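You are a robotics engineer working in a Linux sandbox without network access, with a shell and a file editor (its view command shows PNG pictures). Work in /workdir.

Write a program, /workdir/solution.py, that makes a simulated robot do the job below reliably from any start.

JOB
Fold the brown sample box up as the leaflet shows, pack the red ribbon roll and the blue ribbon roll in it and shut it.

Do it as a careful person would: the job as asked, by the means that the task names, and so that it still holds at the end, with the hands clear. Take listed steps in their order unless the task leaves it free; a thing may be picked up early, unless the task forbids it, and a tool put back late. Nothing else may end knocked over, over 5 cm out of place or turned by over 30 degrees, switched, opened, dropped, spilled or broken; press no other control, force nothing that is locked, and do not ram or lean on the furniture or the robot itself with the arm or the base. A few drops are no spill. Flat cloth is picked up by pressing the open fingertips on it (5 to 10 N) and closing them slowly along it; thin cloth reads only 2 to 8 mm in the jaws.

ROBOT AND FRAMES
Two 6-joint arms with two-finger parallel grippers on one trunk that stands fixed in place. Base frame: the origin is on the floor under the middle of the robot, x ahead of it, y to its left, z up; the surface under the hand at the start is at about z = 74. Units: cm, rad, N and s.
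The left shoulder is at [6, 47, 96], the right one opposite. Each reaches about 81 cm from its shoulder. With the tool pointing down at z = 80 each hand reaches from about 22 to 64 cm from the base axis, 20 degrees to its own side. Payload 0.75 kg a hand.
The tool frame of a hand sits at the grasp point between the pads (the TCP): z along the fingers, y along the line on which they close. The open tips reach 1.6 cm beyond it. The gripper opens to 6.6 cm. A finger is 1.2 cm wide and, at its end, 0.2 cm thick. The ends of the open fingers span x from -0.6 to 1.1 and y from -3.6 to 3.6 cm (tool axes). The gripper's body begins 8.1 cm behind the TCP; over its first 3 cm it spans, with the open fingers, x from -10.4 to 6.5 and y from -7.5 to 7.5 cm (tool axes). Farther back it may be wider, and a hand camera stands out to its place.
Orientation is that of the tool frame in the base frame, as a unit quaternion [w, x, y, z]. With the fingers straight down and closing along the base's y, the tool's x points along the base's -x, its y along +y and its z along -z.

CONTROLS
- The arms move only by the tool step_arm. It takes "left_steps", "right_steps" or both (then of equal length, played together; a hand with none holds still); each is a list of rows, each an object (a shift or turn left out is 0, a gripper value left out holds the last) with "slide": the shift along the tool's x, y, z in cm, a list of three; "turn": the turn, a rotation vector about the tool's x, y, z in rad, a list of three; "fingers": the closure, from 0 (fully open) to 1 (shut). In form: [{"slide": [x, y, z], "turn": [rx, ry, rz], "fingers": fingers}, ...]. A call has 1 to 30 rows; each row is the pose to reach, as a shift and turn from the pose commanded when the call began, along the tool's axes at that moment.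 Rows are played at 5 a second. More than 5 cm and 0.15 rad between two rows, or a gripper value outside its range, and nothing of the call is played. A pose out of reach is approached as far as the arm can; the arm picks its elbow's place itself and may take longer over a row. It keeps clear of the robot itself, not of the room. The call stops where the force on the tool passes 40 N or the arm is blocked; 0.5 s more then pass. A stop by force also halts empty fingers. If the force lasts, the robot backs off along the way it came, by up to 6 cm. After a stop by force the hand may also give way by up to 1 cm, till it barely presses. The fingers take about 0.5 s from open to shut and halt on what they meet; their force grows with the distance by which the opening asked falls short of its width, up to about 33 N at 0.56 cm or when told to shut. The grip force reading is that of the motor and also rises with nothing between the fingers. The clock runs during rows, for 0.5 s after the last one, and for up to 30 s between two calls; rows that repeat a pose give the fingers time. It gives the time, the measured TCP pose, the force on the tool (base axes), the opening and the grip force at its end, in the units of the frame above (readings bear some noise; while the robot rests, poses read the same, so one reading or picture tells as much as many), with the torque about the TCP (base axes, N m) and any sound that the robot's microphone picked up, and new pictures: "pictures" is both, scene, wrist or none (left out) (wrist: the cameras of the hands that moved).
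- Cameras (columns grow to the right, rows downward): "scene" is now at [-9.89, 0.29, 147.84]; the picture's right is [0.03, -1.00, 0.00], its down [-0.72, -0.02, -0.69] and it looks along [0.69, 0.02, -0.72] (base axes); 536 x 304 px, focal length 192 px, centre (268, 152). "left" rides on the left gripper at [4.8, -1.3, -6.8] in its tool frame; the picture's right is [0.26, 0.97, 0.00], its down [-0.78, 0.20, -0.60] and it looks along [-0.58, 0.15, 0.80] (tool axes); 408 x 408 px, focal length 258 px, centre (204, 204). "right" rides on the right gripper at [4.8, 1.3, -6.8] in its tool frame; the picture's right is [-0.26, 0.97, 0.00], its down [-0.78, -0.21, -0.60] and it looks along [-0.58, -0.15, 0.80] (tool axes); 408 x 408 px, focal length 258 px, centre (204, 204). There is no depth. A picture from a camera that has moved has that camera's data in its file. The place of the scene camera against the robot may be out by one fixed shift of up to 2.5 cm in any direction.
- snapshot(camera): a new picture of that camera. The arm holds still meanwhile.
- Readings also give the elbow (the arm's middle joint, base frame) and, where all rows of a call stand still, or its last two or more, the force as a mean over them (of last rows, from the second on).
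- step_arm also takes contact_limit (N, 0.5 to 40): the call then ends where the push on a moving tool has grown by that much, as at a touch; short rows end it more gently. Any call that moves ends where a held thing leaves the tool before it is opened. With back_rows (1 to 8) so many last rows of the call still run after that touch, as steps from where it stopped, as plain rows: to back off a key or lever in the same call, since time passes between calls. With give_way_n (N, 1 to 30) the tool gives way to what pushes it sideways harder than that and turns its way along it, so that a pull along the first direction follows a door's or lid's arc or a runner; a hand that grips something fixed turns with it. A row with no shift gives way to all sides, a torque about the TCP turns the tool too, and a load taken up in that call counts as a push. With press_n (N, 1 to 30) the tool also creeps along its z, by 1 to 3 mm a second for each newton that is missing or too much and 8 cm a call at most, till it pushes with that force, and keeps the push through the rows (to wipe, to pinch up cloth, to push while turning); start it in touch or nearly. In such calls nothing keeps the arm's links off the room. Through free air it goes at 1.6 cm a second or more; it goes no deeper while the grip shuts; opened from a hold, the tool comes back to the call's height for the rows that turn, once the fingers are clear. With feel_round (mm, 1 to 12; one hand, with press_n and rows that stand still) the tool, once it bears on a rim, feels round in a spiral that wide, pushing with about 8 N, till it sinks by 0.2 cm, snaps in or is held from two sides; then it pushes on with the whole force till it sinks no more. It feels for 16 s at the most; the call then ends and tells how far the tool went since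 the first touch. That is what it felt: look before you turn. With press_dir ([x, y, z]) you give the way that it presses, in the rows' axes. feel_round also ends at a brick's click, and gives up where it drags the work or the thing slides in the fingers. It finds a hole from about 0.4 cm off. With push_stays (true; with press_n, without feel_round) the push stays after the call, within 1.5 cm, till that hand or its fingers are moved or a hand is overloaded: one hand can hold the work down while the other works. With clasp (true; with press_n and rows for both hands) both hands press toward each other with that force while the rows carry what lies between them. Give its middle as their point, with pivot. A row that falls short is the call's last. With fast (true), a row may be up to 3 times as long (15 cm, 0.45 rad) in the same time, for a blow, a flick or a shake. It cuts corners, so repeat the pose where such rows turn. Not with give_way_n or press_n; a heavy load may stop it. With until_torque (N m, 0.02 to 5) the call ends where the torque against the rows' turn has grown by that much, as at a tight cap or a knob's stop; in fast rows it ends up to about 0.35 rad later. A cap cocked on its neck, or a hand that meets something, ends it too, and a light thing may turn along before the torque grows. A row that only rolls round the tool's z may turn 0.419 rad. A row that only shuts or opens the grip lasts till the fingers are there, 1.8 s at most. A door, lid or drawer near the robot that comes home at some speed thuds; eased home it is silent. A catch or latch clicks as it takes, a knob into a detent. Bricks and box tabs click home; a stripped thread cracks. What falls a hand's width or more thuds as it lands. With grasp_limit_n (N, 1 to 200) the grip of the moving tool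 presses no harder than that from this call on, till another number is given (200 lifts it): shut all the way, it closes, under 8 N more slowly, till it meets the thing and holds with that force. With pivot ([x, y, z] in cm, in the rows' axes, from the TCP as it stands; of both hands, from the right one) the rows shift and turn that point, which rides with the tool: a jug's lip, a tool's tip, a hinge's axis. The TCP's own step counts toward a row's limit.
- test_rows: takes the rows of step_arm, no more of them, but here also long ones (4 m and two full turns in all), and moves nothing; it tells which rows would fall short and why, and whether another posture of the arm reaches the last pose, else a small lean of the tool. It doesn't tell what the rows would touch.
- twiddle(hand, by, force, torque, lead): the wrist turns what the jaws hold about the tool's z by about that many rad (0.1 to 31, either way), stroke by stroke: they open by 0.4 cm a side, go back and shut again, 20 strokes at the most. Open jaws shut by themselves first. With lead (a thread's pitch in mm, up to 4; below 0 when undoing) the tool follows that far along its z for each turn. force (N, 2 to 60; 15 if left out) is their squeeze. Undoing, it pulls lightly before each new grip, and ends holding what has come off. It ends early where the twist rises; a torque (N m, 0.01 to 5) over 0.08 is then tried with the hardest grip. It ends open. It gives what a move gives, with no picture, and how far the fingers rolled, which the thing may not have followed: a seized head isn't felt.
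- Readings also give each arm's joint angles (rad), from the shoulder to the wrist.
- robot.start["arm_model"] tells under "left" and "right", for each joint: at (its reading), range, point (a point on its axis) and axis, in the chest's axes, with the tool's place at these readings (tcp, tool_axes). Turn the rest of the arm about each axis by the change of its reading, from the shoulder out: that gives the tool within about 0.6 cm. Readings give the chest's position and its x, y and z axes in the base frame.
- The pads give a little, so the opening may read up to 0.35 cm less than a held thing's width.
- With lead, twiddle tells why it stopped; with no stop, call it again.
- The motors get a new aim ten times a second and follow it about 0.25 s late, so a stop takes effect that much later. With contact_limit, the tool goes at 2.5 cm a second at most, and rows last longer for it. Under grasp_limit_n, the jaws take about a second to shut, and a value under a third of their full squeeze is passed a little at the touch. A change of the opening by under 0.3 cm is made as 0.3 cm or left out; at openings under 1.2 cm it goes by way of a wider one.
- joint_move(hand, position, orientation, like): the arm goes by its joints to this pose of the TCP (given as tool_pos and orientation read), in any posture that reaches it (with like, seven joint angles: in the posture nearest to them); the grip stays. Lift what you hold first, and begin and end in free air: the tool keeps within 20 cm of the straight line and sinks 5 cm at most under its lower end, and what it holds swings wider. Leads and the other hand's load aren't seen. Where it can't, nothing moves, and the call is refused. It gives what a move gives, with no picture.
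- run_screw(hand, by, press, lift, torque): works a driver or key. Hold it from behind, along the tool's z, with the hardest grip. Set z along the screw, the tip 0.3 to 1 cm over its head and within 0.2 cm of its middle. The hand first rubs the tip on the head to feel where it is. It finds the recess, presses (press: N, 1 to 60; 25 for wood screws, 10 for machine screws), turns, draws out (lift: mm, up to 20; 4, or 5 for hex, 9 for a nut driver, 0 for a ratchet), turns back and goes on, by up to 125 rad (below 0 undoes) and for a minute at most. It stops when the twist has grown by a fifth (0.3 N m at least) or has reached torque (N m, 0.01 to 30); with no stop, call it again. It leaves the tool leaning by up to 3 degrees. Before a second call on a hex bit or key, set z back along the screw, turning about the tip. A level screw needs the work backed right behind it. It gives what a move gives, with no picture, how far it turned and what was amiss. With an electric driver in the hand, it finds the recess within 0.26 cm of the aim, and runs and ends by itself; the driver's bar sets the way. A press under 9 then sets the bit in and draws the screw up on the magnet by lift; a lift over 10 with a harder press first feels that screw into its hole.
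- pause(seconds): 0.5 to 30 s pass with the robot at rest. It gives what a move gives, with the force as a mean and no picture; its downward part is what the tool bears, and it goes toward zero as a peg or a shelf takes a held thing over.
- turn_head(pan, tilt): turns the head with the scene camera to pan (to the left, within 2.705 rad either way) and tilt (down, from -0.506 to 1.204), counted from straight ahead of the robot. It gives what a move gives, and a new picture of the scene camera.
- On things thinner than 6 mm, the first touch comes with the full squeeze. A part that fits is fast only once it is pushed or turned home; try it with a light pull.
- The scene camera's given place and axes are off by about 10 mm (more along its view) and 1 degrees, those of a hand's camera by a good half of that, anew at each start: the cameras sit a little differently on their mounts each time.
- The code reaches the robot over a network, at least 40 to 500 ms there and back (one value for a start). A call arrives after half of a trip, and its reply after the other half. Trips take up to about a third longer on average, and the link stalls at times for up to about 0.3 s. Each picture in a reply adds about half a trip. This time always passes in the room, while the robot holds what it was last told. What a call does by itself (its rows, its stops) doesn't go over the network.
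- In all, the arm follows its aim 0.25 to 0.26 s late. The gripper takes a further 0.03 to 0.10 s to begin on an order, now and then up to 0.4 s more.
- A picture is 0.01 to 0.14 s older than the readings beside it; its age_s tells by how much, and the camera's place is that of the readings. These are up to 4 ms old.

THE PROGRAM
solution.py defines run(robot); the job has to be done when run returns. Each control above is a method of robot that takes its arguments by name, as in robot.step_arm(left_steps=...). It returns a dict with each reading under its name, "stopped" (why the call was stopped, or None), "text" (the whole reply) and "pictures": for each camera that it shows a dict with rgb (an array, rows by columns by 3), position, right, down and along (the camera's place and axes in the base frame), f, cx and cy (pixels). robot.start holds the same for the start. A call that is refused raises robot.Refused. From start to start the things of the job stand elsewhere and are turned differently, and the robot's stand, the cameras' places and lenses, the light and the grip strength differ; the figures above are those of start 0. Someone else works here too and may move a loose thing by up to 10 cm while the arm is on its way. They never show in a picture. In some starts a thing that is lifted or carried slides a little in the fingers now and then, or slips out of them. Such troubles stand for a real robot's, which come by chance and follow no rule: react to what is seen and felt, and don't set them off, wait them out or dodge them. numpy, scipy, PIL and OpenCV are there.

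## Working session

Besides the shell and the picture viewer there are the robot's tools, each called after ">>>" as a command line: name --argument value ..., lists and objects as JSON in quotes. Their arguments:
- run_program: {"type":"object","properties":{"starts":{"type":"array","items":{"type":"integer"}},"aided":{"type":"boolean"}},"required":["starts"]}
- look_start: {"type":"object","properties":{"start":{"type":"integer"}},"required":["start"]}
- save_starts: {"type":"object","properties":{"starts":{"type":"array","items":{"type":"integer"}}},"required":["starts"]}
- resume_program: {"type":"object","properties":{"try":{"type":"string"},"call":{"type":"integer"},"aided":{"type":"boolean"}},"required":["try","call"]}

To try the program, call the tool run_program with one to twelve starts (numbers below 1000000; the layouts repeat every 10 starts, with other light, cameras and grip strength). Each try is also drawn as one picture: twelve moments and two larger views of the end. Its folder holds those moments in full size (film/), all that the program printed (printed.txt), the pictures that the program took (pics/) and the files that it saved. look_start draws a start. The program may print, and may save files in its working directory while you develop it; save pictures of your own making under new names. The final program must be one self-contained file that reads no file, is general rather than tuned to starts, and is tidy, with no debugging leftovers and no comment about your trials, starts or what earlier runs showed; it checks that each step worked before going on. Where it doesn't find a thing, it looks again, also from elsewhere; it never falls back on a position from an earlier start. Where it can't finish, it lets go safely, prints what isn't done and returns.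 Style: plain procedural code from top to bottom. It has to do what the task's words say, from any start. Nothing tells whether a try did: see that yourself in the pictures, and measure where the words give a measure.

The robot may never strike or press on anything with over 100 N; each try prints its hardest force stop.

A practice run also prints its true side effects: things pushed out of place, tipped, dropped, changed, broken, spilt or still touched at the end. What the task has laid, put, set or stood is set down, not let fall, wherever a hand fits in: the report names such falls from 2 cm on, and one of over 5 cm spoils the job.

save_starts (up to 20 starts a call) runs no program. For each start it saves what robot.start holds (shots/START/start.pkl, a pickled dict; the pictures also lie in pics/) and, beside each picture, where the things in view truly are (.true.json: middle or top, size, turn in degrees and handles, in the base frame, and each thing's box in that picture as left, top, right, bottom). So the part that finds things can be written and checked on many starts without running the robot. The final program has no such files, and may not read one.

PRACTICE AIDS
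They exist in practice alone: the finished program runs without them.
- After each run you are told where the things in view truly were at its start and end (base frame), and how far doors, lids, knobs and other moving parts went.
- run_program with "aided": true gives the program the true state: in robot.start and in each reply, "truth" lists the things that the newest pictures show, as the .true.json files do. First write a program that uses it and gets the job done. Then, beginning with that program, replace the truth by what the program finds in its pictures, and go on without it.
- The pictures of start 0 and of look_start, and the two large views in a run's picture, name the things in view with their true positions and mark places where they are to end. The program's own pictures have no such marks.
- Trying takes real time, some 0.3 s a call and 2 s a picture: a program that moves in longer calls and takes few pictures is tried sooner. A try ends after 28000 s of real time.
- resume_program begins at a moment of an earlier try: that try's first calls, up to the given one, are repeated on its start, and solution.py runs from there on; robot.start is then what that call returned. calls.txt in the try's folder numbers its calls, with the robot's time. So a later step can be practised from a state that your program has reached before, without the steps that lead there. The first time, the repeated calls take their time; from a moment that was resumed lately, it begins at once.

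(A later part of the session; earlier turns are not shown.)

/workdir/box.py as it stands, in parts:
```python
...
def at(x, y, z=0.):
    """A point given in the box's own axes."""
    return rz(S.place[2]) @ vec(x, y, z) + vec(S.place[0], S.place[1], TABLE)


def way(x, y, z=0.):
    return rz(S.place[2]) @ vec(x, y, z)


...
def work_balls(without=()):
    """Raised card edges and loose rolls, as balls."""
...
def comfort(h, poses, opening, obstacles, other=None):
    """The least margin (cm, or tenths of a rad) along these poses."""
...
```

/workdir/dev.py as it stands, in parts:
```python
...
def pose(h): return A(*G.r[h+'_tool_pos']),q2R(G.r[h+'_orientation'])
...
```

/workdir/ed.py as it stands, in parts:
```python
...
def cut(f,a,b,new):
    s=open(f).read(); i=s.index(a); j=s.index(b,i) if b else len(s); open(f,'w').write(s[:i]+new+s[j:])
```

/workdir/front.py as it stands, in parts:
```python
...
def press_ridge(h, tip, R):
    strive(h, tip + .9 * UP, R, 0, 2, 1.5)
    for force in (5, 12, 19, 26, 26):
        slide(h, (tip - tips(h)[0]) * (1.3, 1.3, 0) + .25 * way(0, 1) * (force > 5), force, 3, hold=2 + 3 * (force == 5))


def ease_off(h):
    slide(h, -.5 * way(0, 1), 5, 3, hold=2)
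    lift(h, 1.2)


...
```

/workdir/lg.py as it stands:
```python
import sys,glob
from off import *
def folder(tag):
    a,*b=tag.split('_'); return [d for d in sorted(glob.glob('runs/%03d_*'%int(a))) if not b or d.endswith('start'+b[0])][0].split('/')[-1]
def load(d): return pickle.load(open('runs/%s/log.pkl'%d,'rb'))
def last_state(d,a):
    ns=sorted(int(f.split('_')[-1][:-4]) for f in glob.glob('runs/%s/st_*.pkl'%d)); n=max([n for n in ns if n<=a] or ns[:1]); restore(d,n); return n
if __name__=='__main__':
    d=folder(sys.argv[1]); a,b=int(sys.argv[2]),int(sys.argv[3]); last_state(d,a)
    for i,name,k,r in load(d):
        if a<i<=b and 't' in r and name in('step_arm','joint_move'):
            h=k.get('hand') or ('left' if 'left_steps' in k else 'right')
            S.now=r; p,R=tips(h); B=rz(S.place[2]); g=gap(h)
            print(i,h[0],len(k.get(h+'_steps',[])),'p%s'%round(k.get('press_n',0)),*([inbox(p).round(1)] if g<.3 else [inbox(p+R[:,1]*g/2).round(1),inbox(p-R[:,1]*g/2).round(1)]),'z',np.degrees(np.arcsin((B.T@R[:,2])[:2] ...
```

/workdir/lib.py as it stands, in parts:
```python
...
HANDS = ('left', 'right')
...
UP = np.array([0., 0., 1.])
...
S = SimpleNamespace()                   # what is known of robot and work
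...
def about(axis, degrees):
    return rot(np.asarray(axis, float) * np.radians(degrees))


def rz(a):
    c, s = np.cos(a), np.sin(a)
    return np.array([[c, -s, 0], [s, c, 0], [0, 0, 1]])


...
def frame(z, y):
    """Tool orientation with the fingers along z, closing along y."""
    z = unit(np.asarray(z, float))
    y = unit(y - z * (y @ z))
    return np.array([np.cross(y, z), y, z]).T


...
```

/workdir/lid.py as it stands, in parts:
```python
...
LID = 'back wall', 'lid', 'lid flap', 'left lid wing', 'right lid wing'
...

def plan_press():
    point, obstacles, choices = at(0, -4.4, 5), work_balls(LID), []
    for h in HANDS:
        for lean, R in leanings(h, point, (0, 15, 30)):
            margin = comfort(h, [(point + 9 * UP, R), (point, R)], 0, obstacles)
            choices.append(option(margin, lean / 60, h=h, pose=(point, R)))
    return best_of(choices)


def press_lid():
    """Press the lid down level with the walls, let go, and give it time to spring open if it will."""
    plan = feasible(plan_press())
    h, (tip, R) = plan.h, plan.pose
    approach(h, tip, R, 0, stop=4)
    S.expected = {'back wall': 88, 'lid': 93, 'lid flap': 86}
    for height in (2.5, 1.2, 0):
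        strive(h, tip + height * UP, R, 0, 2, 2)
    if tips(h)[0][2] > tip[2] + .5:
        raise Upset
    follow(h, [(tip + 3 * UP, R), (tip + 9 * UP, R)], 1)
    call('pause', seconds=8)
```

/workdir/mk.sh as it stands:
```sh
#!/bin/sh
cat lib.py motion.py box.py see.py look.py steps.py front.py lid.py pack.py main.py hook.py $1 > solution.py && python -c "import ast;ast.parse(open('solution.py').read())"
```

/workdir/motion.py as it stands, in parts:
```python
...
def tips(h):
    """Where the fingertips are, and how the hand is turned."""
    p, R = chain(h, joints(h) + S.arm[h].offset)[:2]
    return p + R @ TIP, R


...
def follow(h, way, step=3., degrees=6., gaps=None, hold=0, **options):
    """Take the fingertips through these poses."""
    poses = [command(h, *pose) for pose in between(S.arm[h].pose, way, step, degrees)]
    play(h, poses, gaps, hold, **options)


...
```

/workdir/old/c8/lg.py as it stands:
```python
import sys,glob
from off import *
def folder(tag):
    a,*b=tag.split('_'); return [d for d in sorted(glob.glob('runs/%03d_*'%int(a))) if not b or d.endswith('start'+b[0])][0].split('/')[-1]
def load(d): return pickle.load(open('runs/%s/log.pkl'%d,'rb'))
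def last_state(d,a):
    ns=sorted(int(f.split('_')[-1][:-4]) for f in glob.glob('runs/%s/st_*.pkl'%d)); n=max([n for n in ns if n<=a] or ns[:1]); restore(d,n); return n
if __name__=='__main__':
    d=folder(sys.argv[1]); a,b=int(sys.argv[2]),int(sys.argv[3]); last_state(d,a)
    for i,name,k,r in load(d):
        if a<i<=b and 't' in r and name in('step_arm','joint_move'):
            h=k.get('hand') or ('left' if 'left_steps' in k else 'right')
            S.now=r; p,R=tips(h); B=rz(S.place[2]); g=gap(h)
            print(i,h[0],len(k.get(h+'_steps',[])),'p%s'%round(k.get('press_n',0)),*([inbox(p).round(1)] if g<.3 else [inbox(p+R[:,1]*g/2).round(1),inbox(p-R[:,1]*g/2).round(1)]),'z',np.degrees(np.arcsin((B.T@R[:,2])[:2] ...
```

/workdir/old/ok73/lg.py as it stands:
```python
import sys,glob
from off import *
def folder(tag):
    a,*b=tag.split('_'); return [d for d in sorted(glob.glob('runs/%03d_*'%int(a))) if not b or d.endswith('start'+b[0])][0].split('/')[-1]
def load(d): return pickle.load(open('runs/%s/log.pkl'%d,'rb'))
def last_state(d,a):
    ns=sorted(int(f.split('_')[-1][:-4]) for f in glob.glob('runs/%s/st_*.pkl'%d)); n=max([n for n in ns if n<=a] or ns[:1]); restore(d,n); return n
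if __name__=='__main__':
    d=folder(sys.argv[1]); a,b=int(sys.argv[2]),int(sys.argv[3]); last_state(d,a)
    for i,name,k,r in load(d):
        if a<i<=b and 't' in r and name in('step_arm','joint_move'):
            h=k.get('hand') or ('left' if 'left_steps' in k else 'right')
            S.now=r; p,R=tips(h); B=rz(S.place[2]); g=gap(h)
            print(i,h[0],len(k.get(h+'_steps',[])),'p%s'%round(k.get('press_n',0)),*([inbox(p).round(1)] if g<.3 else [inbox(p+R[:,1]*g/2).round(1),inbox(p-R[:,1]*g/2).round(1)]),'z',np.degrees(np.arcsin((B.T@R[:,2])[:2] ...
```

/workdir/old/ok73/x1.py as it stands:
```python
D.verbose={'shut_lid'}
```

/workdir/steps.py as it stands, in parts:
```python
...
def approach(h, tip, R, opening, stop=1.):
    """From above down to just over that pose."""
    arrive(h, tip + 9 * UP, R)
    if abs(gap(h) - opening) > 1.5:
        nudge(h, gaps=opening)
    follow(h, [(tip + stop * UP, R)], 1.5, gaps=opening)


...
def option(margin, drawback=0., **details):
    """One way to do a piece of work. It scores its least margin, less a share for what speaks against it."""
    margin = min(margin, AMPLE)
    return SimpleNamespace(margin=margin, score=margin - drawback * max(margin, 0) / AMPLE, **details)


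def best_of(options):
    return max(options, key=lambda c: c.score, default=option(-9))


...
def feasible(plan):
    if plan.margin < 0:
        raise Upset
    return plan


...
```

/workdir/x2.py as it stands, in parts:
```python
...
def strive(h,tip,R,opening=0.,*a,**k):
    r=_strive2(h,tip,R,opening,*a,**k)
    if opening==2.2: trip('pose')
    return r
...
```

```bash
cd /workdir && cat steps.py
```

```text
# ---------------------------------------------------------------- placing the work within reach

AMPLE = 1.5         # more margin than this is no better
EASY = .7           # a plan with this score needs no better place


def arrive(h, tip, R):
    """Go to where a piece of work begins, and make sure that the box is still there."""
    if OTHER[h] not in S.busy:
        park(OTHER[h])
    travel(h, tip, R)
    if not S.busy and box_moved():
        raise Upset


def approach(h, tip, R, opening, stop=1.):
    """From above down to just over that pose."""
    arrive(h, tip + 9 * UP, R)
    if abs(gap(h) - opening) > 1.5:
        nudge(h, gaps=opening)
    follow(h, [(tip + stop * UP, R)], 1.5, gaps=opening)


def leanings(h, point, leans, turns=(0, 90, 180, 270), side=0):
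    """Orientations that point down, and by these angles away from the shoulder."""
    away = about(UP, side) @ unit((point - S.arm[h].shoulder) * (1, 1, 0))
    for lean in leans:
        for turn in turns:
            yield lean, about(np.cross(away, UP), lean) @ frame(-UP, about(UP, turn) @ away)


def option(margin, drawback=0., **details):
    """One way to do a piece of work. It scores its least margin, less a share for what speaks against it."""
    margin = min(margin, AMPLE)
    return SimpleNamespace(margin=margin, score=margin - drawback * max(margin, 0) / AMPLE, **details)


def best_of(options):
    return max(options, key=lambda c: c.score, default=option(-9))


def depend(plan, part):
    """A plan is no better than this part of it."""
    plan.margin, plan.score = min(plan.margin, part.margin), min(plan.score, part.score)
    return part


def feasible(plan):
    if plan.margin < 0:
        raise Upset
    return plan


def haul(h, shift, press):
    """Drag the pinned card along."""
    goal = tips(h)[0] + shift
    for _ in range(4):
        left = (goal - tips(h)[0]) * (1, 1, 0)
        far = np.linalg.norm(left)
        if far < .8:
            break
        slide(h, left * (1 + .5 / far), press, int(far / .9) + 2, hold=1)


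def drag(shift):
    obstacles, choices = work_balls(), []
    for h in HANDS:
        for y in (0, -3, 3):
            point = at(0, y, CARD)
            for lean, R in leanings(h, point, (0, 15, 30)):
                margin = min(comfort(h, [(point, R)], 0, obstacles),
                             comfort(h, [(point + shift, R)], 0, obstacles + (*shift, 0)))
                choices.append(option(margin, (lean + abs(y)) / 60, h=h, pose=(point, R)))
    plan = feasible(best_of(choices))
    approach(plan.h, *plan.pose, 0)
    bear_down(plan.h, 8)
    before = tips(plan.h)[0]
    haul(plan.h, shift, 8)
    S.place[:2] += (tips(plan.h)[0] - before)[:2]
    lift(plan.h, 9)


def footprint(place):
    """Points all round the box, if it stood there."""
    R, p = stacked_frames(np.r_[place, box_state()[3:]])
    return np.einsum('nij,nj->ni', R[RIM_PANEL], RIM_POINT) + p[RIM_PANEL]


def places_between(start, goal, count=5):
    turn = (goal[2] - start[2] + np.pi) % (2 * np.pi) - np.pi
    return np.linspace(start, (goal[0], goal[1], start[2] + turn), count)


def room_at(place, rolls):
    """The box's least margin there to the table's edge, the leaflet and these rolls."""
    rim = footprint(place)
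    margins = [mapped(S.footing, rim[RIM_PANEL == 0]).min() - 1, mapped(S.elbow_room, rim).min() - 2.5]
    return min(margins + [np.linalg.norm(rim[:, :2] - roll, axis=1).min() - 4.5 for roll in rolls])


def has_room(start, goal, rolls):
    least = min(room_at(start, rolls), 0)
    return all(room_at(place, rolls) >= least for place in places_between(start, goal)[1:])


def work_place():
    """Where both arms work best, with the lid to the robot's right, as far as the table allows."""
    places = [vec(x, y, np.radians(turn)) for x in (38, 40, 42, 44) for y in range(-16, 5, 2) for turn in (180, 170, 160)]
    return min(places, key=lambda p: abs(p[0] - 40) / 4 + abs(p[1]) / 6 + 5 * (np.pi - p[2])
               + 3 * max(1 - room_at(p, []), 0))


def standing_sides():
    return [side for side in SIDES if S.angles[SIDES[side] + ' side'] > 60]


def plan_carry(sides, goal=None):
    """Take a standing side between the fingers and slide the box along by it."""
    obstacles, choices = work_balls(), []
    places = [S.place] if goal is None else places_between(S.place, goal, 4)
    for side in sides:
        for h in HANDS:
            for y in (-3, 3):
                for lean in (-30, -15, 0, 15, 30):
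                    for flip in (1, -1):
                        tip, R = vec(7.8 * side, y, 2.3), about((1, 0, 0), lean) @ frame(-UP, vec(flip, 0, 0))
                        poses = [(vec(p[0], p[1], TABLE) + rz(p[2]) @ tip, rz(p[2]) @ R) for p in places]
                        margin = min(comfort(h, poses[:1], 5, obstacles), comfort(h, poses, 5, obstacles[-1:]))
                        choices.append(option(margin, (lean / 60) ** 2, h=h, poses=poses, goal=places[-1]))
    return best_of(choices)


def take_side(plan):
    h, (tip, R) = feasible(plan).h, plan.poses[-1]
    approach(h, *plan.poses[0], 5.4, stop=0)
    nudge(h, gaps=0, hold=5, grasp_limit_n=20)
    follow(h, plan.poses, .8, 3, hold=1)
    nudge(h, gaps=4, hold=2)
    S.place = plan.goal.copy()
    follow(h, [(tip + 9 * UP, R)], 1.5)


def carry(goal):
    """To the goal, or as far towards it as one hand reaches."""
    for part in places_between(S.place, goal, 4)[:0:-1]:
        plan = plan_carry(standing_sides(), part)
        if plan.score > .3:
            break
    take_side(plan)


def arrange(planner, *arguments):
    """A plan for the next piece of work; the box is moved first if it lies awkwardly."""
    plan = planner(*arguments)
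    if plan.score >= EASY:
        return plan
    place, best, goal = S.place.copy(), plan.score + .25, None
    loose = [centre for colour, centre in S.rolls.items() if not packed(colour)]
    middle, turns = (work_place(), (0, -.17, .17, -.35, .35)) if standing_sides() else (place, (0,))
    steps = [vec(x, y, turn) for x in range(-12, 13, 3) for y in range(-12, 13, 3) for turn in turns]
    steps = sorted(((np.linalg.norm(step * (1, 1, 20)), step) for step in steps), key=lambda s: s[0])
    for far, step in islice((s for s in steps if has_room(place, middle + s[1], loose)), 120):
        if goal is not None and best > EASY + .2 - far / 20:
            break
        S.place = middle + step
        score = planner(*arguments).score - far / 40
        if score > best:
            best, goal = score, S.place
    S.place = place
    if goal is not None:
        if standing_sides() and plan_carry(standing_sides(), goal).score > .3:
            carry(goal)
        else:
            drag((goal - place) * (1, 1, 0))
        look()
        plan = planner(*arguments)
    return feasible(plan)


def erect(side):
    """A side that has sagged outward is gripped upright; the crease's friction keeps it there."""
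    take_side(arrange(plan_carry, [side]))


# ---------------------------------------------------------------- raising a panel with one hand
# One fingertip pins the card inside the crease, the other takes the panel's edge, and the hand
# rolls about the first. Card springs back by a good third, so it takes several strokes.

PIN = 23            # N
SQUEEZE = 17        # N
ROLL = 36           # degrees
BEND_ROLL = 34


def sprung(angle):
    """Where a crease comes to rest that was bent so far."""
    return .64 * (angle - 10)


def astride(pin, R, out, axis, roll, opening):
    """The hand's pose with one fingertip on the pin point."""
    turn = about(axis, roll)
    return pin + turn @ out * opening / 2, turn @ R


def plan_pinch(name, inside, span, path, shoves):
    """A hand that goes through these rolls and openings, pinning the card so far inside the crease."""
    crease, out, axis = crease_of('wall top' if name == 'inner wall' else name)
    footing = mapped(S.footing, crease)[0] / 2
    leeway = max(mapped(S.elbow_room, footprint(S.place) - 2 * out).min() - 1, .3)      # the box gives as it is worked on
    obstacles, choices = work_balls([name]), []
    for h in HANDS:
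        for lean in range(-30, 31, 10):
            for along in (0,) if name == 'inner wall' else (-2, 0, 2):
                for flip in (1, -1):
                    R = about(out, lean) @ frame(-UP, flip * out)
                    pin = crease + along * axis - inside * out + CARD / 2 * UP
                    poses = [astride(pin, R, out, axis, *state) for state in path]
                    shoved = [(tip - shove * out, turned) for (tip, turned), shove in zip(poses, shoves)]
                    margin = min(comfort(h, poses, 4, obstacles), comfort(h, shoved, 4, obstacles[-1:]), footing, leeway)
                    choices.append(option(margin, (lean / 32) ** 2 + abs(along) / 20, h=h, R=R, pin=pin))
    plan = best_of(choices)
    vars(plan).update(out=out, axis=axis, inside=inside, span=span)
    return plan


def plan_stroke(name):
    width, angle = PANELS[name].width, S.angles[name]
    if name == 'inner wall':
        width, angle = width + .6, angle + S.angles['wall top']
    flat = angle < 7
    reach = width * np.cos(np.radians(angle)) + CARD / 2 * np.sin(np.radians(angle)) + (.55 if flat else .7)
    inside = min(FULL_GAP - reach, 1.5)
    span = inside + reach
    plan = plan_pinch(name, inside, span, ((-5, span), (ROLL / 2, span - 1), (ROLL + 2, 3)), (-.5, 2, 3))
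    plan.width, plan.flat = width, flat
    return plan


def bend_path(name, furthest, inside):
    """Rolls and openings that bend a standing panel on: first the outer pad takes its edge, then the fingertip its face."""
    first, radius, path = min(S.angles[name], 90), inside * np.sin(np.radians(BEND_ROLL)), []
    for angle in np.linspace(first, furthest, int((furthest - first) / 4) + 2):
        a, t = np.radians((angle, np.interp(angle, (first, 90 + BEND_ROLL), (2, BEND_ROLL))))
        if angle < 90 + BEND_ROLL:
            opening = inside * np.cos(t) + PANELS[name].width * np.cos(a - t) + CARD / 2
        else:
            across = inside + radius * np.cos(a) + CARD / 2 * np.sin(a)
            rise = radius * np.sin(a) - CARD / 2 * (1 + np.cos(a))
            t, opening = np.arctan2(rise, across), np.hypot(rise, across)
        path.append((np.degrees(t), min(opening - .15, FULL_GAP)))
    return path


def plan_bend(name, furthest):
    reach = PANELS[name].width * max(np.cos(np.radians(S.angles[name])), 0) + CARD / 2 + .6
    inside = min(FULL_GAP - reach, 4.3)
    return plan_pinch(name, inside, FULL_GAP, [(1, FULL_GAP), *bend_path(name, furthest, inside)[::-5][::-1]], ())


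def finger(plan, side, pose):
    """The outer (+1) or the inner (-1) fingertip."""
    return pose[0] + side * pose[1] @ plan.R.T @ plan.out * gap(plan.h) / 2


def rolled(plan, pose):
    return np.degrees(np.arcsin((pose[1] @ plan.R.T @ plan.out)[2] / np.cross(plan.axis, plan.out)[2]))


def trace(plan, path, press, hold=0, **options):
    """Keep the pinning fingertip still through these rolls and openings."""
    aim = S.arm[plan.h].pose
    pin, lead = finger(plan, -1, aim), rolled(plan, aim) - rolled(plan, tips(plan.h))
    poses = [astride(pin, plan.R, plan.out, plan.axis, roll + lead, opening) for roll, opening in path]
    nudge(plan.h, poses, press, [opening for _, opening in path], hold, **options)


def stroke(name):
    plan = arrange(plan_stroke, name)
    h, out, axis, arm = plan.h, plan.out, plan.axis, S.arm[plan.h]
    approach(h, *astride(plan.pin, plan.R, out, axis, -5 if plan.flat else 1, plan.span), plan.span)
    S.expected = {name: S.angles[name] if plan.flat else 73}
    bear_down(h, PIN)
    if plan.flat:       # roll till the inner fingertip takes the load; past the table's edge it has it from the start
        first = S.now[h + '_moment'] @ axis
        for _ in range(10 if first > -.03 * PIN else 4):
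            nudge(h, swing(h, finger(plan, 1, arm.pose), axis, .6, 1), PIN, hold=1)
            if S.now[h + '_moment'] @ axis < first - .04 * PIN:
                break
    landed = finger(plan, -1, tips(h))
    slight = name == 'inner wall' and not plan.flat     # raised far, it would be in the way of the ears
    closure = plan.width - 1.75 if slight else .62 * plan.inside
    gripping = max(plan.width - 2, closure + .3)        # a narrower opening means that the edge has slipped
    squeeze = 9 if plan.flat else SQUEEZE               # the full squeeze at once would pull the pin over the crease
    slide(h, -(.4 if plan.flat or slight else 1.4) * out, PIN, gaps=closure, hold=3, grasp_limit_n=squeeze)
    start = finger(plan, -1, tips(h))
    for k in range(7):
        slide(h, -.8 * out, PIN, 3, hold=1, grasp_limit_n=min(squeeze + 3 * k, SQUEEZE))
        if (start - finger(plan, -1, tips(h))) @ out > .3:
            break
    kept = ROLL * slight        # how far the edge has been raised
    for _ in range(5):
        step = min(13, ROLL - rolled(plan, tips(h)))
        if step < 2 or (plan.flat or slight) and gap(h) < gripping:
            break
        arc = swing(h, finger(plan, -1, arm.pose), axis, step, 1.5 if plan.flat else 2.5)
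        nudge(h, drifting(arc, -.045 * step * out), PIN, grasp_limit_n=SQUEEZE)
        if gap(h) > gripping:
            kept = max(kept, rolled(plan, tips(h)))
    nudge(h, press=PIN, hold=10)
    if plan.flat or slight or gap(h) > gripping:
        settle({name: max(S.angles[name], sprung(S.angles[name] + kept))})
    slide(h, 1.5 * out, 7, hold=1)
    trace(plan, np.linspace((rolled(plan, tips(h)), gap(h)), (3, plan.span), 17)[1:], 7)
    haul(h, out * ((landed - finger(plan, -1, tips(h))) @ out), 7)
    lift(h, 9)


def bend(name, furthest):
    plan = arrange(plan_bend, name, furthest)
    h = plan.h
    approach(h, *astride(plan.pin, plan.R, plan.out, plan.axis, 1, plan.span), plan.span)
    ears = {ear: -5. for ear in HINGES if PANELS[ear].parent == name and abs(S.angles[ear]) < 30}
    S.expected = {name: sprung(furthest - 12), **ears}
    bear_down(h, 15)
    path = bend_path(name, furthest, plan.inside + (plan.pin - finger(plan, -1, tips(h))) @ plan.out)
    trace(plan, path, PIN, 8, grasp_limit_n=25)
    trace(plan, path[::-2] + [(2, plan.span)], 8)
    lift(h, 9)
```

```bash
cd /workdir && cat lib.py && cat look.py
```

```text
import re
from itertools import islice
from types import SimpleNamespace

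import cv2
import numpy as np
from scipy.ndimage import distance_transform_edt
from scipy.spatial.transform import Rotation

HANDS = ('left', 'right')
OTHER = {'left': 'right', 'right': 'left'}
MIRROR = {'left': -1, 'right': 1}
TABLE = 74.0
DECK = 18., 83.                         # front and top of the robot's own deck
CHART = 90, 140                         # extent of the maps of the table
HEADROOM = 40                           # and their height over it
UP = np.array([0., 0., 1.])
TIP = np.array([.39, 0., 1.6])          # midway between the fingertips, tool frame
FULL_GAP = 6.6
SAG = np.radians([.3, .16, .17, .3, .3, 0])         # give of each joint per N m
DRAG = np.radians([.22, .75, .55, .3, .3, .35])     # lag of each joint from friction
S = SimpleNamespace()                   # what is known of robot and work


class GiveUp(Exception):
    """The job can't be finished."""


class Upset(Exception):
    """A piece of work has to be broken off: a thing was moved, a place is out of reach, or a force stopped the hand."""


# ---------------------------------------------------------------- geometry

def vec(*a):
    return np.array(a, float)


def unit(v):
    return v / np.linalg.norm(v)


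def rot(v):
    return cv2.Rodrigues(np.asarray(v, float))[0]


def rotvec(R):
    return Rotation.from_matrix(R).as_rotvec()


def about(axis, degrees):
    return rot(np.asarray(axis, float) * np.radians(degrees))


def rz(a):
    c, s = np.cos(a), np.sin(a)
    return np.array([[c, -s, 0], [s, c, 0], [0, 0, 1]])


def ry(a):
    c, s = np.cos(a), np.sin(a)
    return np.array([[c, 0, s], [0, 1, 0], [-s, 0, c]])


def frame(z, y):
    """Tool orientation with the fingers along z, closing along y."""
    z = unit(np.asarray(z, float))
    y = unit(y - z * (y @ z))
    return np.array([np.cross(y, z), y, z]).T


# ---------------------------------------------------------------- arm model

def read_arm(model):
    point, at = np.array(model['point']), model['at']
    upper, fore = point[3] - point[1], point[5] - point[3]
    radial = np.cross(model['axis'][1], UP)
    return SimpleNamespace(
        shoulder=point[1] + np.round(S.now['chest position']),
        upper=np.linalg.norm(upper), fore=np.linalg.norm(fore),
        hand=np.linalg.norm(model['tcp'] - point[5]),
        bend=np.arctan2(upper @ radial, upper[2]) - at[1],
        limits=np.delete(model['range'], 2, 0), offset=np.zeros(6), gap=FULL_GAP)


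def chain(h, q):
    """TCP, orientation, and a point on each joint's axis with that axis."""
    arm, s = S.arm[h], MIRROR[h]
    waist = rz(s * q[0])
    fore = waist @ ry(q[1] + q[2])
    rolled = fore @ rz(s * q[3])
    R = rolled @ ry(q[4]) @ rz(s * q[5])
    elbow = arm.shoulder + arm.upper * (waist @ ry(q[1] + arm.bend))[:, 2]
    wrist = elbow + arm.fore * fore[:, 2]
    points = np.array([arm.shoulder, arm.shoulder, elbow, wrist, wrist, wrist])
    axes = np.array([s * UP, waist[:, 1], waist[:, 1], s * fore[:, 2], rolled[:, 1], s * R[:, 2]])
    return wrist + arm.hand * R[:, 2], R, points, axes


def solve(h, tip, R):
    """Joint angles that put the fingertips there, or None if too far."""
    arm, s = S.arm[h], MIRROR[h]
    w = tip - R @ TIP - arm.hand * R[:, 2] - arm.shoulder
    d = np.linalg.norm(w)
    if not 8 < d < arm.upper + arm.fore:
        return None
    azimuth, line = np.arctan2(w[1], w[0]), np.arccos(w[2] / d)
    a1 = line - np.arccos((d * d + arm.upper ** 2 - arm.fore ** 2) / (2 * d * arm.upper))
    a2 = line + np.arccos((d * d + arm.fore ** 2 - arm.upper ** 2) / (2 * d * arm.fore))
    m = (rz(azimuth) @ ry(a2)).T @ R
    return vec(s * azimuth, a1 - arm.bend, a2 - a1 + arm.bend, s * np.arctan2(m[1, 2], m[0, 2]),
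               np.arccos(np.clip(m[2, 2], -1, 1)), s * np.arctan2(m[2, 1], -m[2, 0]))


def ease(h, q):
    """How far (rad) the posture is from a joint's end, a stretched elbow or a straight wrist."""
    if q is None:
        return -1.
    low, high = S.arm[h].limits.T
    return min((q - low).min(), (high - q).min(), (q[2] - .3) / 2, q[4] - .2)


def weight_torque(h, q):
    p, R, points, axes = chain(h, q)
    masses = ((.8, .3 * points[1] + .7 * points[2], 1), (.32, .75 * points[2] + .25 * points[3], 2),
              (.41, .22 * points[2] + .78 * points[3], 3), (.12, points[4], 4),
              (.55, p - 11 * R[:, 2] - 1.5 * R[:, 0], 5))
    torque = np.zeros(6)
    for mass, centre, last in masses:
        moment = np.cross(centre - points[:last + 1], -.0981 * mass * UP)
        torque[:last + 1] += (moment * axes[:last + 1]).sum(1)
    return torque


def hand_balls(gap):
    """The hand as balls (x, y, z, radius) in the tool frame."""
    balls = [(0, y, -9.8, 1.9) for y in (-6, -4, -2, 0, 2, 4, 6)]
    balls += [(0, 0, z, 3.3) for z in (-13, -16.5, -20)]
    balls += [(-4.5, 0, -12, 2.6), (-7.7, 0, -11, 3), (2.5, 0, -9.5, 2.2), (4.8, 0, -8.2, 2.5)]
    for s in (-1, 1):
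        balls += [(x, s * (gap / 2 + y), z, r) for x, y, z, r in
                  ((.3, .5, -.2, 1), (.15, .8, -2, 1.55), (-.8, 1.3, -4.2, 1.6), (.8, 1.3, -4.2, 1.6),
                   (-1.4, 1.7, -6.8, 1.9), (1.1, 1.7, -6.8, 1.9))]
    return np.array(balls, float)


def arm_balls(h, q, gap):
    p, R, points, _ = chain(h, q)
    hand = hand_balls(gap)
    hand[:, :3] = hand[:, :3] @ R.T + p
    fore = [(*(points[3] + k * (points[2] - points[3])), 3) for k in (.15, .3, .45, .6)]
    return np.vstack([hand, fore])


def ball_gap(a, b):
    return (np.linalg.norm(a[:, None, :3] - b[None, :, :3], axis=2) - a[:, None, 3] - b[None, :, 3]).min()


def mapped(chart, points):
    """A map of the table or of the room over it, one cell to the cm, read at these points."""
    cells = np.atleast_2d(points)[:, :chart.ndim] + (0, CHART[1] // 2, -TABLE)[:chart.ndim]
    return chart[tuple(np.clip(np.round(cells), 0, np.subtract(chart.shape, 1)).astype(int).T)]


def room_gap(balls):
    """Clearance of a hand from what stands on the table and, fingers aside, from the table and the robot's deck."""
    body = balls[balls[:, 3] > 1.85]
    deck = np.hypot(np.maximum(body[:, 0] - DECK[0], 0), np.maximum(body[:, 2] - DECK[1], 0))
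    return min((np.minimum(body[:, 2] - TABLE, deck) - body[:, 3]).min(), (mapped(S.elbow_room, balls) - balls[:, 3]).min())


# ---------------------------------------------------------------- looking

GAZE = unit(vec(-.13, 0, 1))            # the part of a hand's picture that its fingers leave clear
LOOKOUT = {'left': vec(33, 31, 97), 'right': vec(33, -36, 99)}
TILT = .88                              # of the head
PLACE_SPREAD = vec(1, 1, .1)


def travel(h, tip, R):
    """A move through free air, by way of a higher place if anything is in between."""
    other = OTHER[h]
    obstacles = np.vstack([work_balls(), arm_balls(other, joints(other) + S.arm[other].offset, gap(other))])
    start, first, last = tips(h), joints(h) + S.arm[h].offset, solve(h, tip, R)
    if last is None:
        raise Upset

    def clearance(qs):
        path = np.vstack([np.linspace(a, b, 13)[1:] for a, b in zip(qs, qs[1:])])[:-1]
        return min(min(ball_gap(b, obstacles), (b[:, 2] - b[:, 3]).min() - TABLE, room_gap(b))
                   for b in (arm_balls(h, q, gap(h)) for q in path))

    routes = [[]]
    for rise in (5, 10, 16):
        for shift in vec(0, 0, rise), vec(0, -8 * MIRROR[h], rise), vec(-8, 0, rise):
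            routes += [[(start[0] + shift, start[1])], [(tip + shift, R)], [(start[0] + shift, start[1]), (tip + shift, R)]]
    best, choice = -np.inf, []
    for route in routes:
        qs = [solve(h, *pose) for pose in route]
        if all(ease(h, q) > 0 for q in qs):
            room = clearance([first, *qs, last])
            if room > best + .3:
                best, choice = room, route
            if best > 2.5:
                break
    for pose in choice + [(tip, R)]:
        goto(h, *pose)


def gazing(target, tip, right):
    """The hand's orientation that shows the target from this place."""
    return frame(target - tip, right) @ frame(GAZE, vec(0, 1, 0)).T


def park(h):
    """Out of the way, with open fingers and the box in view."""
    tip = LOOKOUT[h]
    R = gazing(at(0, 3 + 4 * MIRROR[h], 2), tip, vec(MIRROR[h], 0, 0))
    if np.linalg.norm(tips(h)[0] - tip) > 3 or np.linalg.norm(rotvec(tips(h)[1].T @ R)) > .15:
        travel(h, tip, R)
    if gap(h) < FULL_GAP - .3:
        nudge(h, gaps=FULL_GAP, hold=1)


def calibration_poses(h, count):
    """Views of the blank in postures as unlike each other as can be."""
    obstacles, poses, postures = work_balls(), [], []
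    for target in (at(0, -9), at(0, 6), at(0, 23)):
        for side in (-50, 0, 50):
            for _, R in leanings(h, target, (0, 20, 40, 55), side=side):
                for distance in (16, 24):
                    pose = target - distance * R @ GAZE, R
                    in_the_open = pose[0][0] > DECK[0] + 6 and pose[0][2] > TABLE + 11
                    if in_the_open and comfort(h, [pose], FULL_GAP, obstacles) > 2.5:
                        poses.append(pose)
                        postures.append(solve(h, *pose) * (2, 2, 2, 1, 1.5, .7))
                        break
    postures = np.array(postures)
    chosen = [np.linalg.norm(postures - postures.mean(0), axis=1).argmin()]
    while len(chosen) < count:
        chosen.append(np.linalg.norm(postures[:, None] - postures[chosen], axis=2).min(1).argmax())
    return [poses[k] for k in sorted(chosen, key=lambda k: postures[k][5])]


def accept(state):
    S.place, S.angles = vec(*state[:2], state[2] % (2 * np.pi)), dict(zip(HINGES, state[3:]))


def settle(angles):
    """These creases are known, and stay as they are till they are worked on."""
    S.angles.update(angles)
    S.loose -= set(angles)
    S.expected = {name: angle for name, angle in S.expected.items() if name not in angles}


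def block_of(centre):
    """Points on the two rims of a roll that lies there."""
    ring = [ROLL_WIDTH / 2 * vec(np.cos(a), np.sin(a), 0) for a in np.arange(0, 6.28, .2)]
    return np.array([vec(*centre, TABLE + z) + p for z in (0, ROLL_HEIGHT) for p in ring])


def hull(points):
    return cv2.convexHull(points.reshape(-1, 2).astype(np.float32))


def roll_shown_by(view, outline):
    """Where a roll lies that shows like this, and the share that the two outlines have in common."""
    def under(shape):
        m = cv2.moments(shape)
        return ground(view, vec(m['m10'], m['m01']) / (m['m00'] + 1e-9), ROLL_HEIGHT / 2)[:2]

    centre = under(outline)
    for _ in range(2):
        centre = centre + under(outline) - under(hull(project(view, block_of(centre))))
    model = hull(project(view, block_of(centre)))
    common = cv2.intersectConvexConvex(outline, model)[0]
    return centre, common / (cv2.contourArea(outline) + cv2.contourArea(model) - common)


def find_roll(view, colour):
    """The place and fit of the patch on the table that is most like that roll, or None."""
    red, green, blue = np.log(view.rgb).transpose(2, 0, 1)
    if colour == 'red':
        tint = red - np.maximum(green, blue) - (green - blue).clip(0) - .27
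    else:
        tint = blue - np.maximum(red, green) - .14
    mask = np.uint8((tint > 0) & (view.rgb.max(2) > .2))
    labels = cv2.connectedComponents(cv2.morphologyEx(mask, cv2.MORPH_CLOSE, np.ones((3, 3))))[1]
    found = []
    for k in np.flatnonzero(np.bincount(labels.ravel())[1:] > 15) + 1:
        patch = labels == k
        centre, fit = roll_shown_by(view, hull(np.argwhere(patch)[:, None, ::-1] + [(-.4, 0), (.4, 0), (0, -.4), (0, .4)]))
        on_table = 18 < centre[0] < 80 and abs(centre[1]) < 65 and mapped(S.footing, centre) > (-1 if fit > .7 else 4)
        if on_table and fit > .3 and np.percentile(tint[patch], 75) > .07:
            found.append((centre, fit))
    return max(found, key=lambda f: f[1], default=None)


def chart_table(views):
    """Map how far each spot is from the table's edge, and from things that are no part of the job."""
    x, y = np.mgrid[:CHART[0], :CHART[1]]
    spots = np.dstack([x, y - CHART[1] // 2, np.full(CHART, TABLE)])
    top, busy = np.zeros((2, *CHART), np.uint8)

    def disc(size):
        return cv2.getStructuringElement(cv2.MORPH_ELLIPSE, (size, size))

    for view in views:
        view.eye = eye(view)
        uv, job = project(view, spots), silhouette(view, stacked_frames(box_state()))
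        for centre in S.rolls.values():
            cv2.fillConvexPoly(job, cv2.convexHull(project(view, block_of(centre)).astype(np.int32)), 1)
        seen = sample(1 - cv2.dilate(view.hidden.astype(np.float32), disc(7)), uv) > .9
        top |= seen & (sample(view.rgb[..., 1], uv) > .5)
        marked = sample(view.edges[..., 0] + view.edges[..., 2], uv) > .06 ** 2
        busy[seen] = (marked & (sample(cv2.dilate(job, disc(9)), uv) == 0))[seen]
    parts = cv2.connectedComponents(cv2.morphologyEx(top, cv2.MORPH_OPEN, disc(5)))[1]
    table = np.zeros(CHART, np.uint8)
    cv2.fillConvexPoly(table, cv2.convexHull(cv2.findNonZero(np.uint8(parts == mapped(parts, at(0, 0))))), 1)
    S.footing = cv2.distanceTransform(table, cv2.DIST_L2, 5) - cv2.distanceTransform(1 - table, cv2.DIST_L2, 5)
    parts, sizes = cv2.connectedComponentsWithStats(cv2.morphologyEx(busy & (S.footing > 4), cv2.MORPH_CLOSE, disc(5)))[1:3]
    covered = np.zeros(CHART, np.uint8)
    for k in np.flatnonzero(sizes[1:, cv2.CC_STAT_AREA] > 40) + 1:
        cv2.fillConvexPoly(covered, cv2.convexHull(cv2.findNonZero(np.uint8(parts == k))), 1)
    sight = spots.reshape(-1, 3) - views[0].eye[1]      # a thing may rise steeply from its near edge on
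    sight /= np.hypot(sight[:, :1], sight[:, 1:2])
    depth = sum(mapped(covered, spots.reshape(-1, 3) - k * sight) for k in range(10)).reshape(CHART)
    S.elbow_room = distance_transform_edt(np.arange(HEADROOM) >= 3 * (covered * depth)[..., None])


def fits(views, state):
    """Whether the pictures show card, and hardly any table, within the box's outline."""
    card = empty = 0
    for view in views:
        inside = view.card[silhouette(view, stacked_frames(state)) > 0]
        card, empty = card + (inside > 0).sum() / view.scale ** 2, empty + (inside < 0).sum() / view.scale ** 2
    return card > 90 * len(views) and empty < .13 * card


def box_moved():
    view, state = picture('scene'), box_state()
    best, shift = align(view, state)
    here = (view.card * silhouette(view, stacked_frames(state))).sum()
    return np.linalg.norm(shift) > .9 * view.scale and best - here > 20 * view.scale ** 2


def track(views, expected):
    """Fit the box to the pictures, starting from where it was and what should have happened to it."""
    before = box_state()
    hoped = np.r_[S.place, [expected.get(name, S.angles[name]) for name in HINGES]]
    loose = [k for k, name in enumerate(HINGES, 3) if name in S.loose]
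    toll = np.where(before == hoped, .12, .04)[3:]

    def merit(state):
        return agreement(views, state) - toll @ np.minimum(np.abs(state - before), np.abs(state - hoped) + 2)[3:]

    def placed(state):
        return refine(views, state, np.r_[PLACE_SPREAD, 0 * state[3:]], (.9, .5))[0]

    def scan(state, keys, step):
        trials = [state]
        for k in keys:
            low = -40 if 'ear' in HINGES[k - 3] else -8 * (state[k] > 8)
            angles = np.arange(low, 126, step)
            if len(keys) > 1:
                angles = angles[angles < max(before[k], hoped[k]) + 35]
            trials = [np.r_[trial[:k], angle, trial[k + 1:]] for trial in trials for angle in angles]
        return max([state] + trials, key=merit)

    def polished(state):
        for k in loose:
            parent = PANELS[HINGES[k - 3]].parent
            if hoped[k] != before[k] and parent in expected:
                state = scan(state, (HINGES.index(parent) + 3, k), 9)
        for _ in range(2):
            first = state
            for k in loose:
                state = scan(state, (k,), 6)
            spread = np.r_[PLACE_SPREAD, [6. * (k in loose) for k in range(3, len(state))]]
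            state = refine(views, state, spread, (.7, .45, .3))[0]
            if np.abs(state - first)[3:].max() < 10:
                break
        return state

    seeds = [hoped, (hoped + before) / 2, before] if expected else [before]
    seeds += [search(views[0], seed, range(-12, 13, 4)) for seed in seeds]
    seeds = sorted(map(placed, seeds), key=merit, reverse=True)
    state = polished(seeds[0])
    return state if fits(views, state) else max([state, *map(polished, seeds[1:])], key=merit)


def gather():
    """Pictures from the head, and from each hand that is free to withdraw."""
    free = [h for h in HANDS if h not in S.busy]
    for h in sorted(free, key=lambda h: -np.linalg.norm(tips(h)[0] - LOOKOUT[h])):
        park(h)
    call('pause', seconds=.5)
    return [picture(camera) for camera in ('scene', *free)]


def note_rolls(views):
    for colour in COLOURS:
        found = [f for f in (find_roll(view, colour) for view in views) if f]
        S.rolls.pop(colour, None)
        if found:
            S.rolls[colour] = max(found, key=lambda f: f[1])[0]


def glances():
    """Pictures from the head turned this way and that; it ends turned as before."""
    for pan, tilt in ((.6, TILT), (-.6, TILT), (0, TILT - .3), (0, TILT + .25)):
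        view = digest('scene', call('turn_head', pan=pan, tilt=tilt)['pictures']['scene'])
        call('turn_head', pan=0, tilt=TILT)
        yield view


def look():
    """Bring up to date where the box and the rolls are, and how far each crease is folded."""
    expected, S.expected, elsewhere = S.expected, {}, glances()
    S.loose |= set(expected)
    for attempt in range(5):
        try:
            views = gather()
        except Upset:
            withdraw()
            continue
        state = track(views, expected)
        if fits(views, state):
            accept(state)
            note_rolls(views)
            return
        withdraw()
        S.place = search(next(elsewhere) if attempt else views[0], box_state(), range(0, 360, 10))[:3]
    raise GiveUp('the box is not to be seen')


def seek_roll(colour):
    elsewhere = glances()
    while colour not in S.rolls:
        view = next(elsewhere, None)
        if view is None:
            raise GiveUp('the %s roll is not to be seen' % colour)
        found = find_roll(view, colour)
        if found:
            S.rolls[colour] = found[0]


def calibrate():
    """Find the errors of the cameras and the joints from many views of the flat blank. False if it moved meanwhile."""
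    views, known = [], (S.errors, S.known)
    for h in HANDS:
        for pose in calibration_poses(h, 7):
            travel(h, *pose)
            call('pause', seconds=.5)
            views.append(picture(h))
        park(h)
        if box_moved():
            return False
    views += gather()
    state = box_state()
    shifts = [align(view, state)[1] for view in views]
    state, miss = refine(views, state, np.r_[3 * PLACE_SPREAD, 0 * state[3:]], (1.5, 1.2, .8, .5, .4), True, shifts)
    if miss > .6:
        S.errors, S.known = known
        return False
    for h in HANDS:
        S.arm[h].offset = S.errors[CAMERAS[h]][6:]
        take_stock(h)
    accept(state)
    return True


def survey():
    """Find the blank, the rolls, the table's edges and the leaflet, and calibrate."""
    first = digest('scene', call('turn_head', pan=0, tilt=TILT)['pictures']['scene'])
    accept(search(first, box_state(), range(0, 360, 10)))
    elsewhere = glances()
    for _ in range(4):
        try:
            views = gather()
            state = search(views[0], box_state(), range(0, 360, 10))
            state = refine(views[:1], state, np.r_[2 * PLACE_SPREAD, 0 * state[3:]], (2, 1, .5))[0]
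            if not fits(views[:1], state):
                accept(search(next(elsewhere), state, range(0, 360, 10)))
                continue
            accept(state)
            note_rolls(views[:1])
            chart_table([first, views[0]])
            if calibrate():
                views = gather()
                note_rolls(views)
                chart_table([first, views[0]])
                return
        except Upset:
            withdraw()
    raise GiveUp('the flat box is not to be seen')
```

```bash
cd /workdir && python - <<'E'
from ed import *
cut('lid.py','def plan_press():','    follow(h, [(tip + 3 * UP, R), (tip + 9 * UP, R)], 1)','''def plan_press():
    """Shut fingers on the lid and, with their width across it, on the top of the front wall."""
    tip, ridge, obstacles, choices = at(0, -4.4, 5), at(0, -7.7, 5.3), work_balls(LID), []
    for h in HANDS:
        for lean in (-15, 0, 15):
            for tilt in (-30, -15, 0, 15, 30):
                for flip in (1, -1):
                    R = about(way(1, 0), lean) @ about(way(0, 1), tilt) @ frame(-UP, way(flip, 0))
                    margin = comfort(h, [(point + rise * UP, R) for point in (ridge, tip) for rise in (0, 9)], 0, obstacles)
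                    choices.append(option(margin, abs(lean) / 30 + abs(tilt) / 60, h=h, pose=(tip, R), ridge=ridge))
    return best_of(choices)


def press_lid():
    """Press the front wall's top down again, which the ears lift as the back wall rises, and the lid level with it.
    Then let go, and give the lid time to spring open if it will."""
    plan = feasible(plan_press())
    h, (tip, R) = plan.h, plan.pose
    approach(h, plan.ridge, R, 0, stop=4)
    S.expected = {'back wall': 88, 'lid': 93, 'lid flap': 86}
    press_ridge(h, plan.ridge, R)
    ease_off(h)
    for height in (2.5, 1.2, 0):
        strive(h, tip + height * UP, R, 0, 2, 2)
    if tips(h)[0][2] > tip[2] + .5:
        raise Upset
''')
E
tail -32 lid.py; cat ed.py; cat off.py | head -20
```

```text
    follow(rear, [(tip + way(0, 2, 3), R), (tip + way(0, 6, 9), R)], 1)
    S.busy = set()


def plan_press():
    """Shut fingers on the lid and, with their width across it, on the top of the front wall."""
    tip, ridge, obstacles, choices = at(0, -4.4, 5), at(0, -7.7, 5.3), work_balls(LID), []
    for h in HANDS:
        for lean in (-15, 0, 15):
            for tilt in (-30, -15, 0, 15, 30):
                for flip in (1, -1):
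                    R = about(way(1, 0), lean) @ about(way(0, 1), tilt) @ frame(-UP, way(flip, 0))
                    margin = comfort(h, [(point + rise * UP, R) for point in (ridge, tip) for rise in (0, 9)], 0, obstacles)
                    choices.append(option(margin, abs(lean) / 30 + abs(tilt) / 60, h=h, pose=(tip, R), ridge=ridge))
    return best_of(choices)


def press_lid():
    """Press the front wall's top down again, which the ears lift as the back wall rises, and the lid level with it.
    Then let go, and give the lid time to spring open if it will."""
    plan = feasible(plan_press())
    h, (tip, R) = plan.h, plan.pose
    approach(h, plan.ridge, R, 0, stop=4)
    S.expected = {'back wall': 88, 'lid': 93, 'lid flap': 86}
    press_ridge(h, plan.ridge, R)
    ease_off(h)
    for height in (2.5, 1.2, 0):
        strive(h, tip + height * UP, R, 0, 2, 2)
    if tips(h)[0][2] > tip[2] + .5:
        raise Upset
    follow(h, [(tip + 3 * UP, R), (tip + 9 * UP, R)], 1)
    call('pause', seconds=8)
def sub(f,a,b,n=1):
    s=open(f).read(); assert s.count(a)>=1,(f,a); open(f,'w').write(s.replace(a,b) if n==0 else s.replace(a,b,n))
def cut(f,a,b,new):
    s=open(f).read(); i=s.index(a); j=s.index(b,i) if b else len(s); open(f,'w').write(s[:i]+new+s[j:])
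# offline planner checks
import sys,pickle
exec(open('solution.py').read().split('def test():')[0])
MODEL={'left': {'at': [0.52255, -0.24312, 0.0, 1.9628, 0.00017, 1.4392, 0.51924], 'range': [[-3.05433, 3.05433], [-1.81514, 1.22173], [0.0, 0.0], [0.03491, 3.10669], [-3.05433, 3.05433], [-1.8326, 2.19911], [-3.05433, 3.05433]], 'point': [[6.0, 47.0, -4.8], [6.0, 47.0, 0.0], [6.0, 47.0, 0.0], [4.75, 47.72, 30.55], [21.89, 37.85, 27.59], [30.46, 32.91, 26.1], [30.3, 33.0, 15.63]], 'axis': [[0.0, 0.0, -1.0], [0.4992, 0.8665, 0.0], [0.0, 0.0, 0.0], [0.4992, 0.8665, 0.0], [-0.8569, 0.4936, 0.1483], [0.4991, 0.8665, -0.0002], [0.015, -0.0084, 0.9999]], 'slides': [False, False, False, False, False, False, False], 'tcp': [30.17, 33.08, 6.13], 'tool_axes': [[-0.9999, 0.0025, 0.0142], [0.0026, 1.0, 0.0084], [-0.0142, 0.0084, -0.9999]]}, 'right': {'at': [-0.36739, 0.10577, 0.0, 1.87797, -0.00052, 1.18525, -0.36477], 'range': [[-3.05433, 3.05433], [-1.81514, 1.22173], [0.0, 0.0], [0.03491, 3.10669], [-3.05433, 3.05433], [-1.8326, 2.19911], [-3.05433, 3.05433]], 'point': [[6.0, -47.0, -4.81], [6.0, -47.0, 0.0], [6.0, -47.0, 0.0], [14.48, -50.26, 29.2], [31.58, -56.84, 21.18], [40.13, -60.13, 17.16], [39.86, -60.04, 6.69]], 'axis': [[0.0, 0.0, 1.0], [0.3591, 0.9333, 0.0], [0.0, 0.0, 0.0], [0.3591, 0.9333, 0.0], [0.8548, -0.329, -0.4013], [0.3589, 0.9334, -0.0005], [-0.0258, 0.0094, -0.9996]], 'slides': [False, False, False, False, False, False, False], 'tcp': [39.62, -59.95, -2.8], 'tool_axes': [[-0.9997, 0.0031, 0.025], [0.0033, 1.0, 0.0093], [-0.025, 0.0094, -0.9996]]}}
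def setup(place,angles={},rolls={}):
    S.now={'chest position':[0,0,96]}
    S.arm={h:read_arm(MODEL[h]) for h in HANDS}
    S.angles={n:0. for n in PANELS if n!='floor'}; S.rolls=rolls
    L={v:k for k,v in SHORT.items()}
    S.angles.update({L[k]:v for k,v in angles.items()}); S.place=vec(place[0],place[1],np.radians(place[2])); S.elbow_room=np.full((*CHART,HEADROOM),50.); S.footing=np.full(CHART,50.); S.loose=set()
def state(d,n):
    restore(d,n)
def why(h,poses,opening,obstacles,other=None):
    for pose in poses:
        q=solve(h,*pose)
        if q is None: print('  none'); continue
        b=arm_balls(h,q,opening)
        print('  q',q.round(2),'ease %.1f room %.1f obst %.1f other %.1f'%(10*ease(h,q),room_gap(b),ball_gap(b[b[:,3]>1.85],obstacles),9 if other is None else ball_gap(b,other)-1))
```

```bash
cd /workdir && ./mk.sh x1.py && cat x1.py && python - <<'E'
from lg import *
for d in sorted(glob.glob('runs/08[23]_*')):
    d=d.split('/')[-1]
    try: last_state(d,9999)
    except Exception as e: print(d,e); continue
    p=plan_press(); B=rz(S.place[2]).T
    print(d,S.place.round(1),getattr(p,'h',None),'%.1f %.1f'%(p.margin,p.score),np.degrees(np.arcsin((B@p.pose[1][:,2])[:2])).round())
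E
```

```text
D.verbose=set()
082_start106 [ 38.8 -27.2   2.3] right 1.5 1.5 [0. 0.]
082_start109 [39.   0.8  3.3] left 1.5 1.5 [0. 0.]
082_start110 [42.2 -2.1  3.1] left 1.5 1.5 [0. 0.]
082_start112 [39.6  0.9  3.3] left 1.5 1.5 [0. 0.]
082_start113 [39.9  0.1  3.1] left 1.5 1.5 [0. 0.]
082_start116 [39.   1.6  3.2] left 1.5 1.5 [0. 0.]
082_start119 [40.1  1.   3.1] left 1.5 1.5 [0. 0.]
082_start120 [40.9 -3.2  3.1] left 1.5 1.5 [0. 0.]
082_start126 [40.9 -1.8  3.2] left 1.5 1.5 [0. 0.]
082_start129 [39.6  0.9  3.3] left 1.5 1.5 [0. 0.]
083_start106 [42.3 -2.8  3.1] left 1.3 1.3 [0. 0.]
083_start130 [40.  -6.9  3. ] left 1.5 1.2 [-15.  -0.]
083_start131 [39.7  0.6  3.1] left 1.5 1.5 [0. 0.]
083_start132 [39.7  1.5  3.2] left 1.5 1.5 [0. 0.]
083_start133 [39.6  0.6  3.3] left 1.5 1.5 [0. 0.]
083_start134 [40.   0.7  3.1] left 1.5 1.5 [0. 0.]
083_start135 [39.7  0.9  3.1] left 1.5 1.5 [0. 0.]
083_start136 [37.3 -8.3  3.1] right 1.5 1.5 [0. 0.]
083_start137 [40.2  0.7  3.3] left 1.5 1.5 [0. 0.]
083_start138 [39.9  0.1  3.1] left 1.5 1.5 [0. 0.]
083_start139 [40.4  0.6  3. ] left 1.5 1.5 [0. 0.]
083_start149 [39.9  0.6  3.3] left 1.5 1.5 [0. 0.]
```

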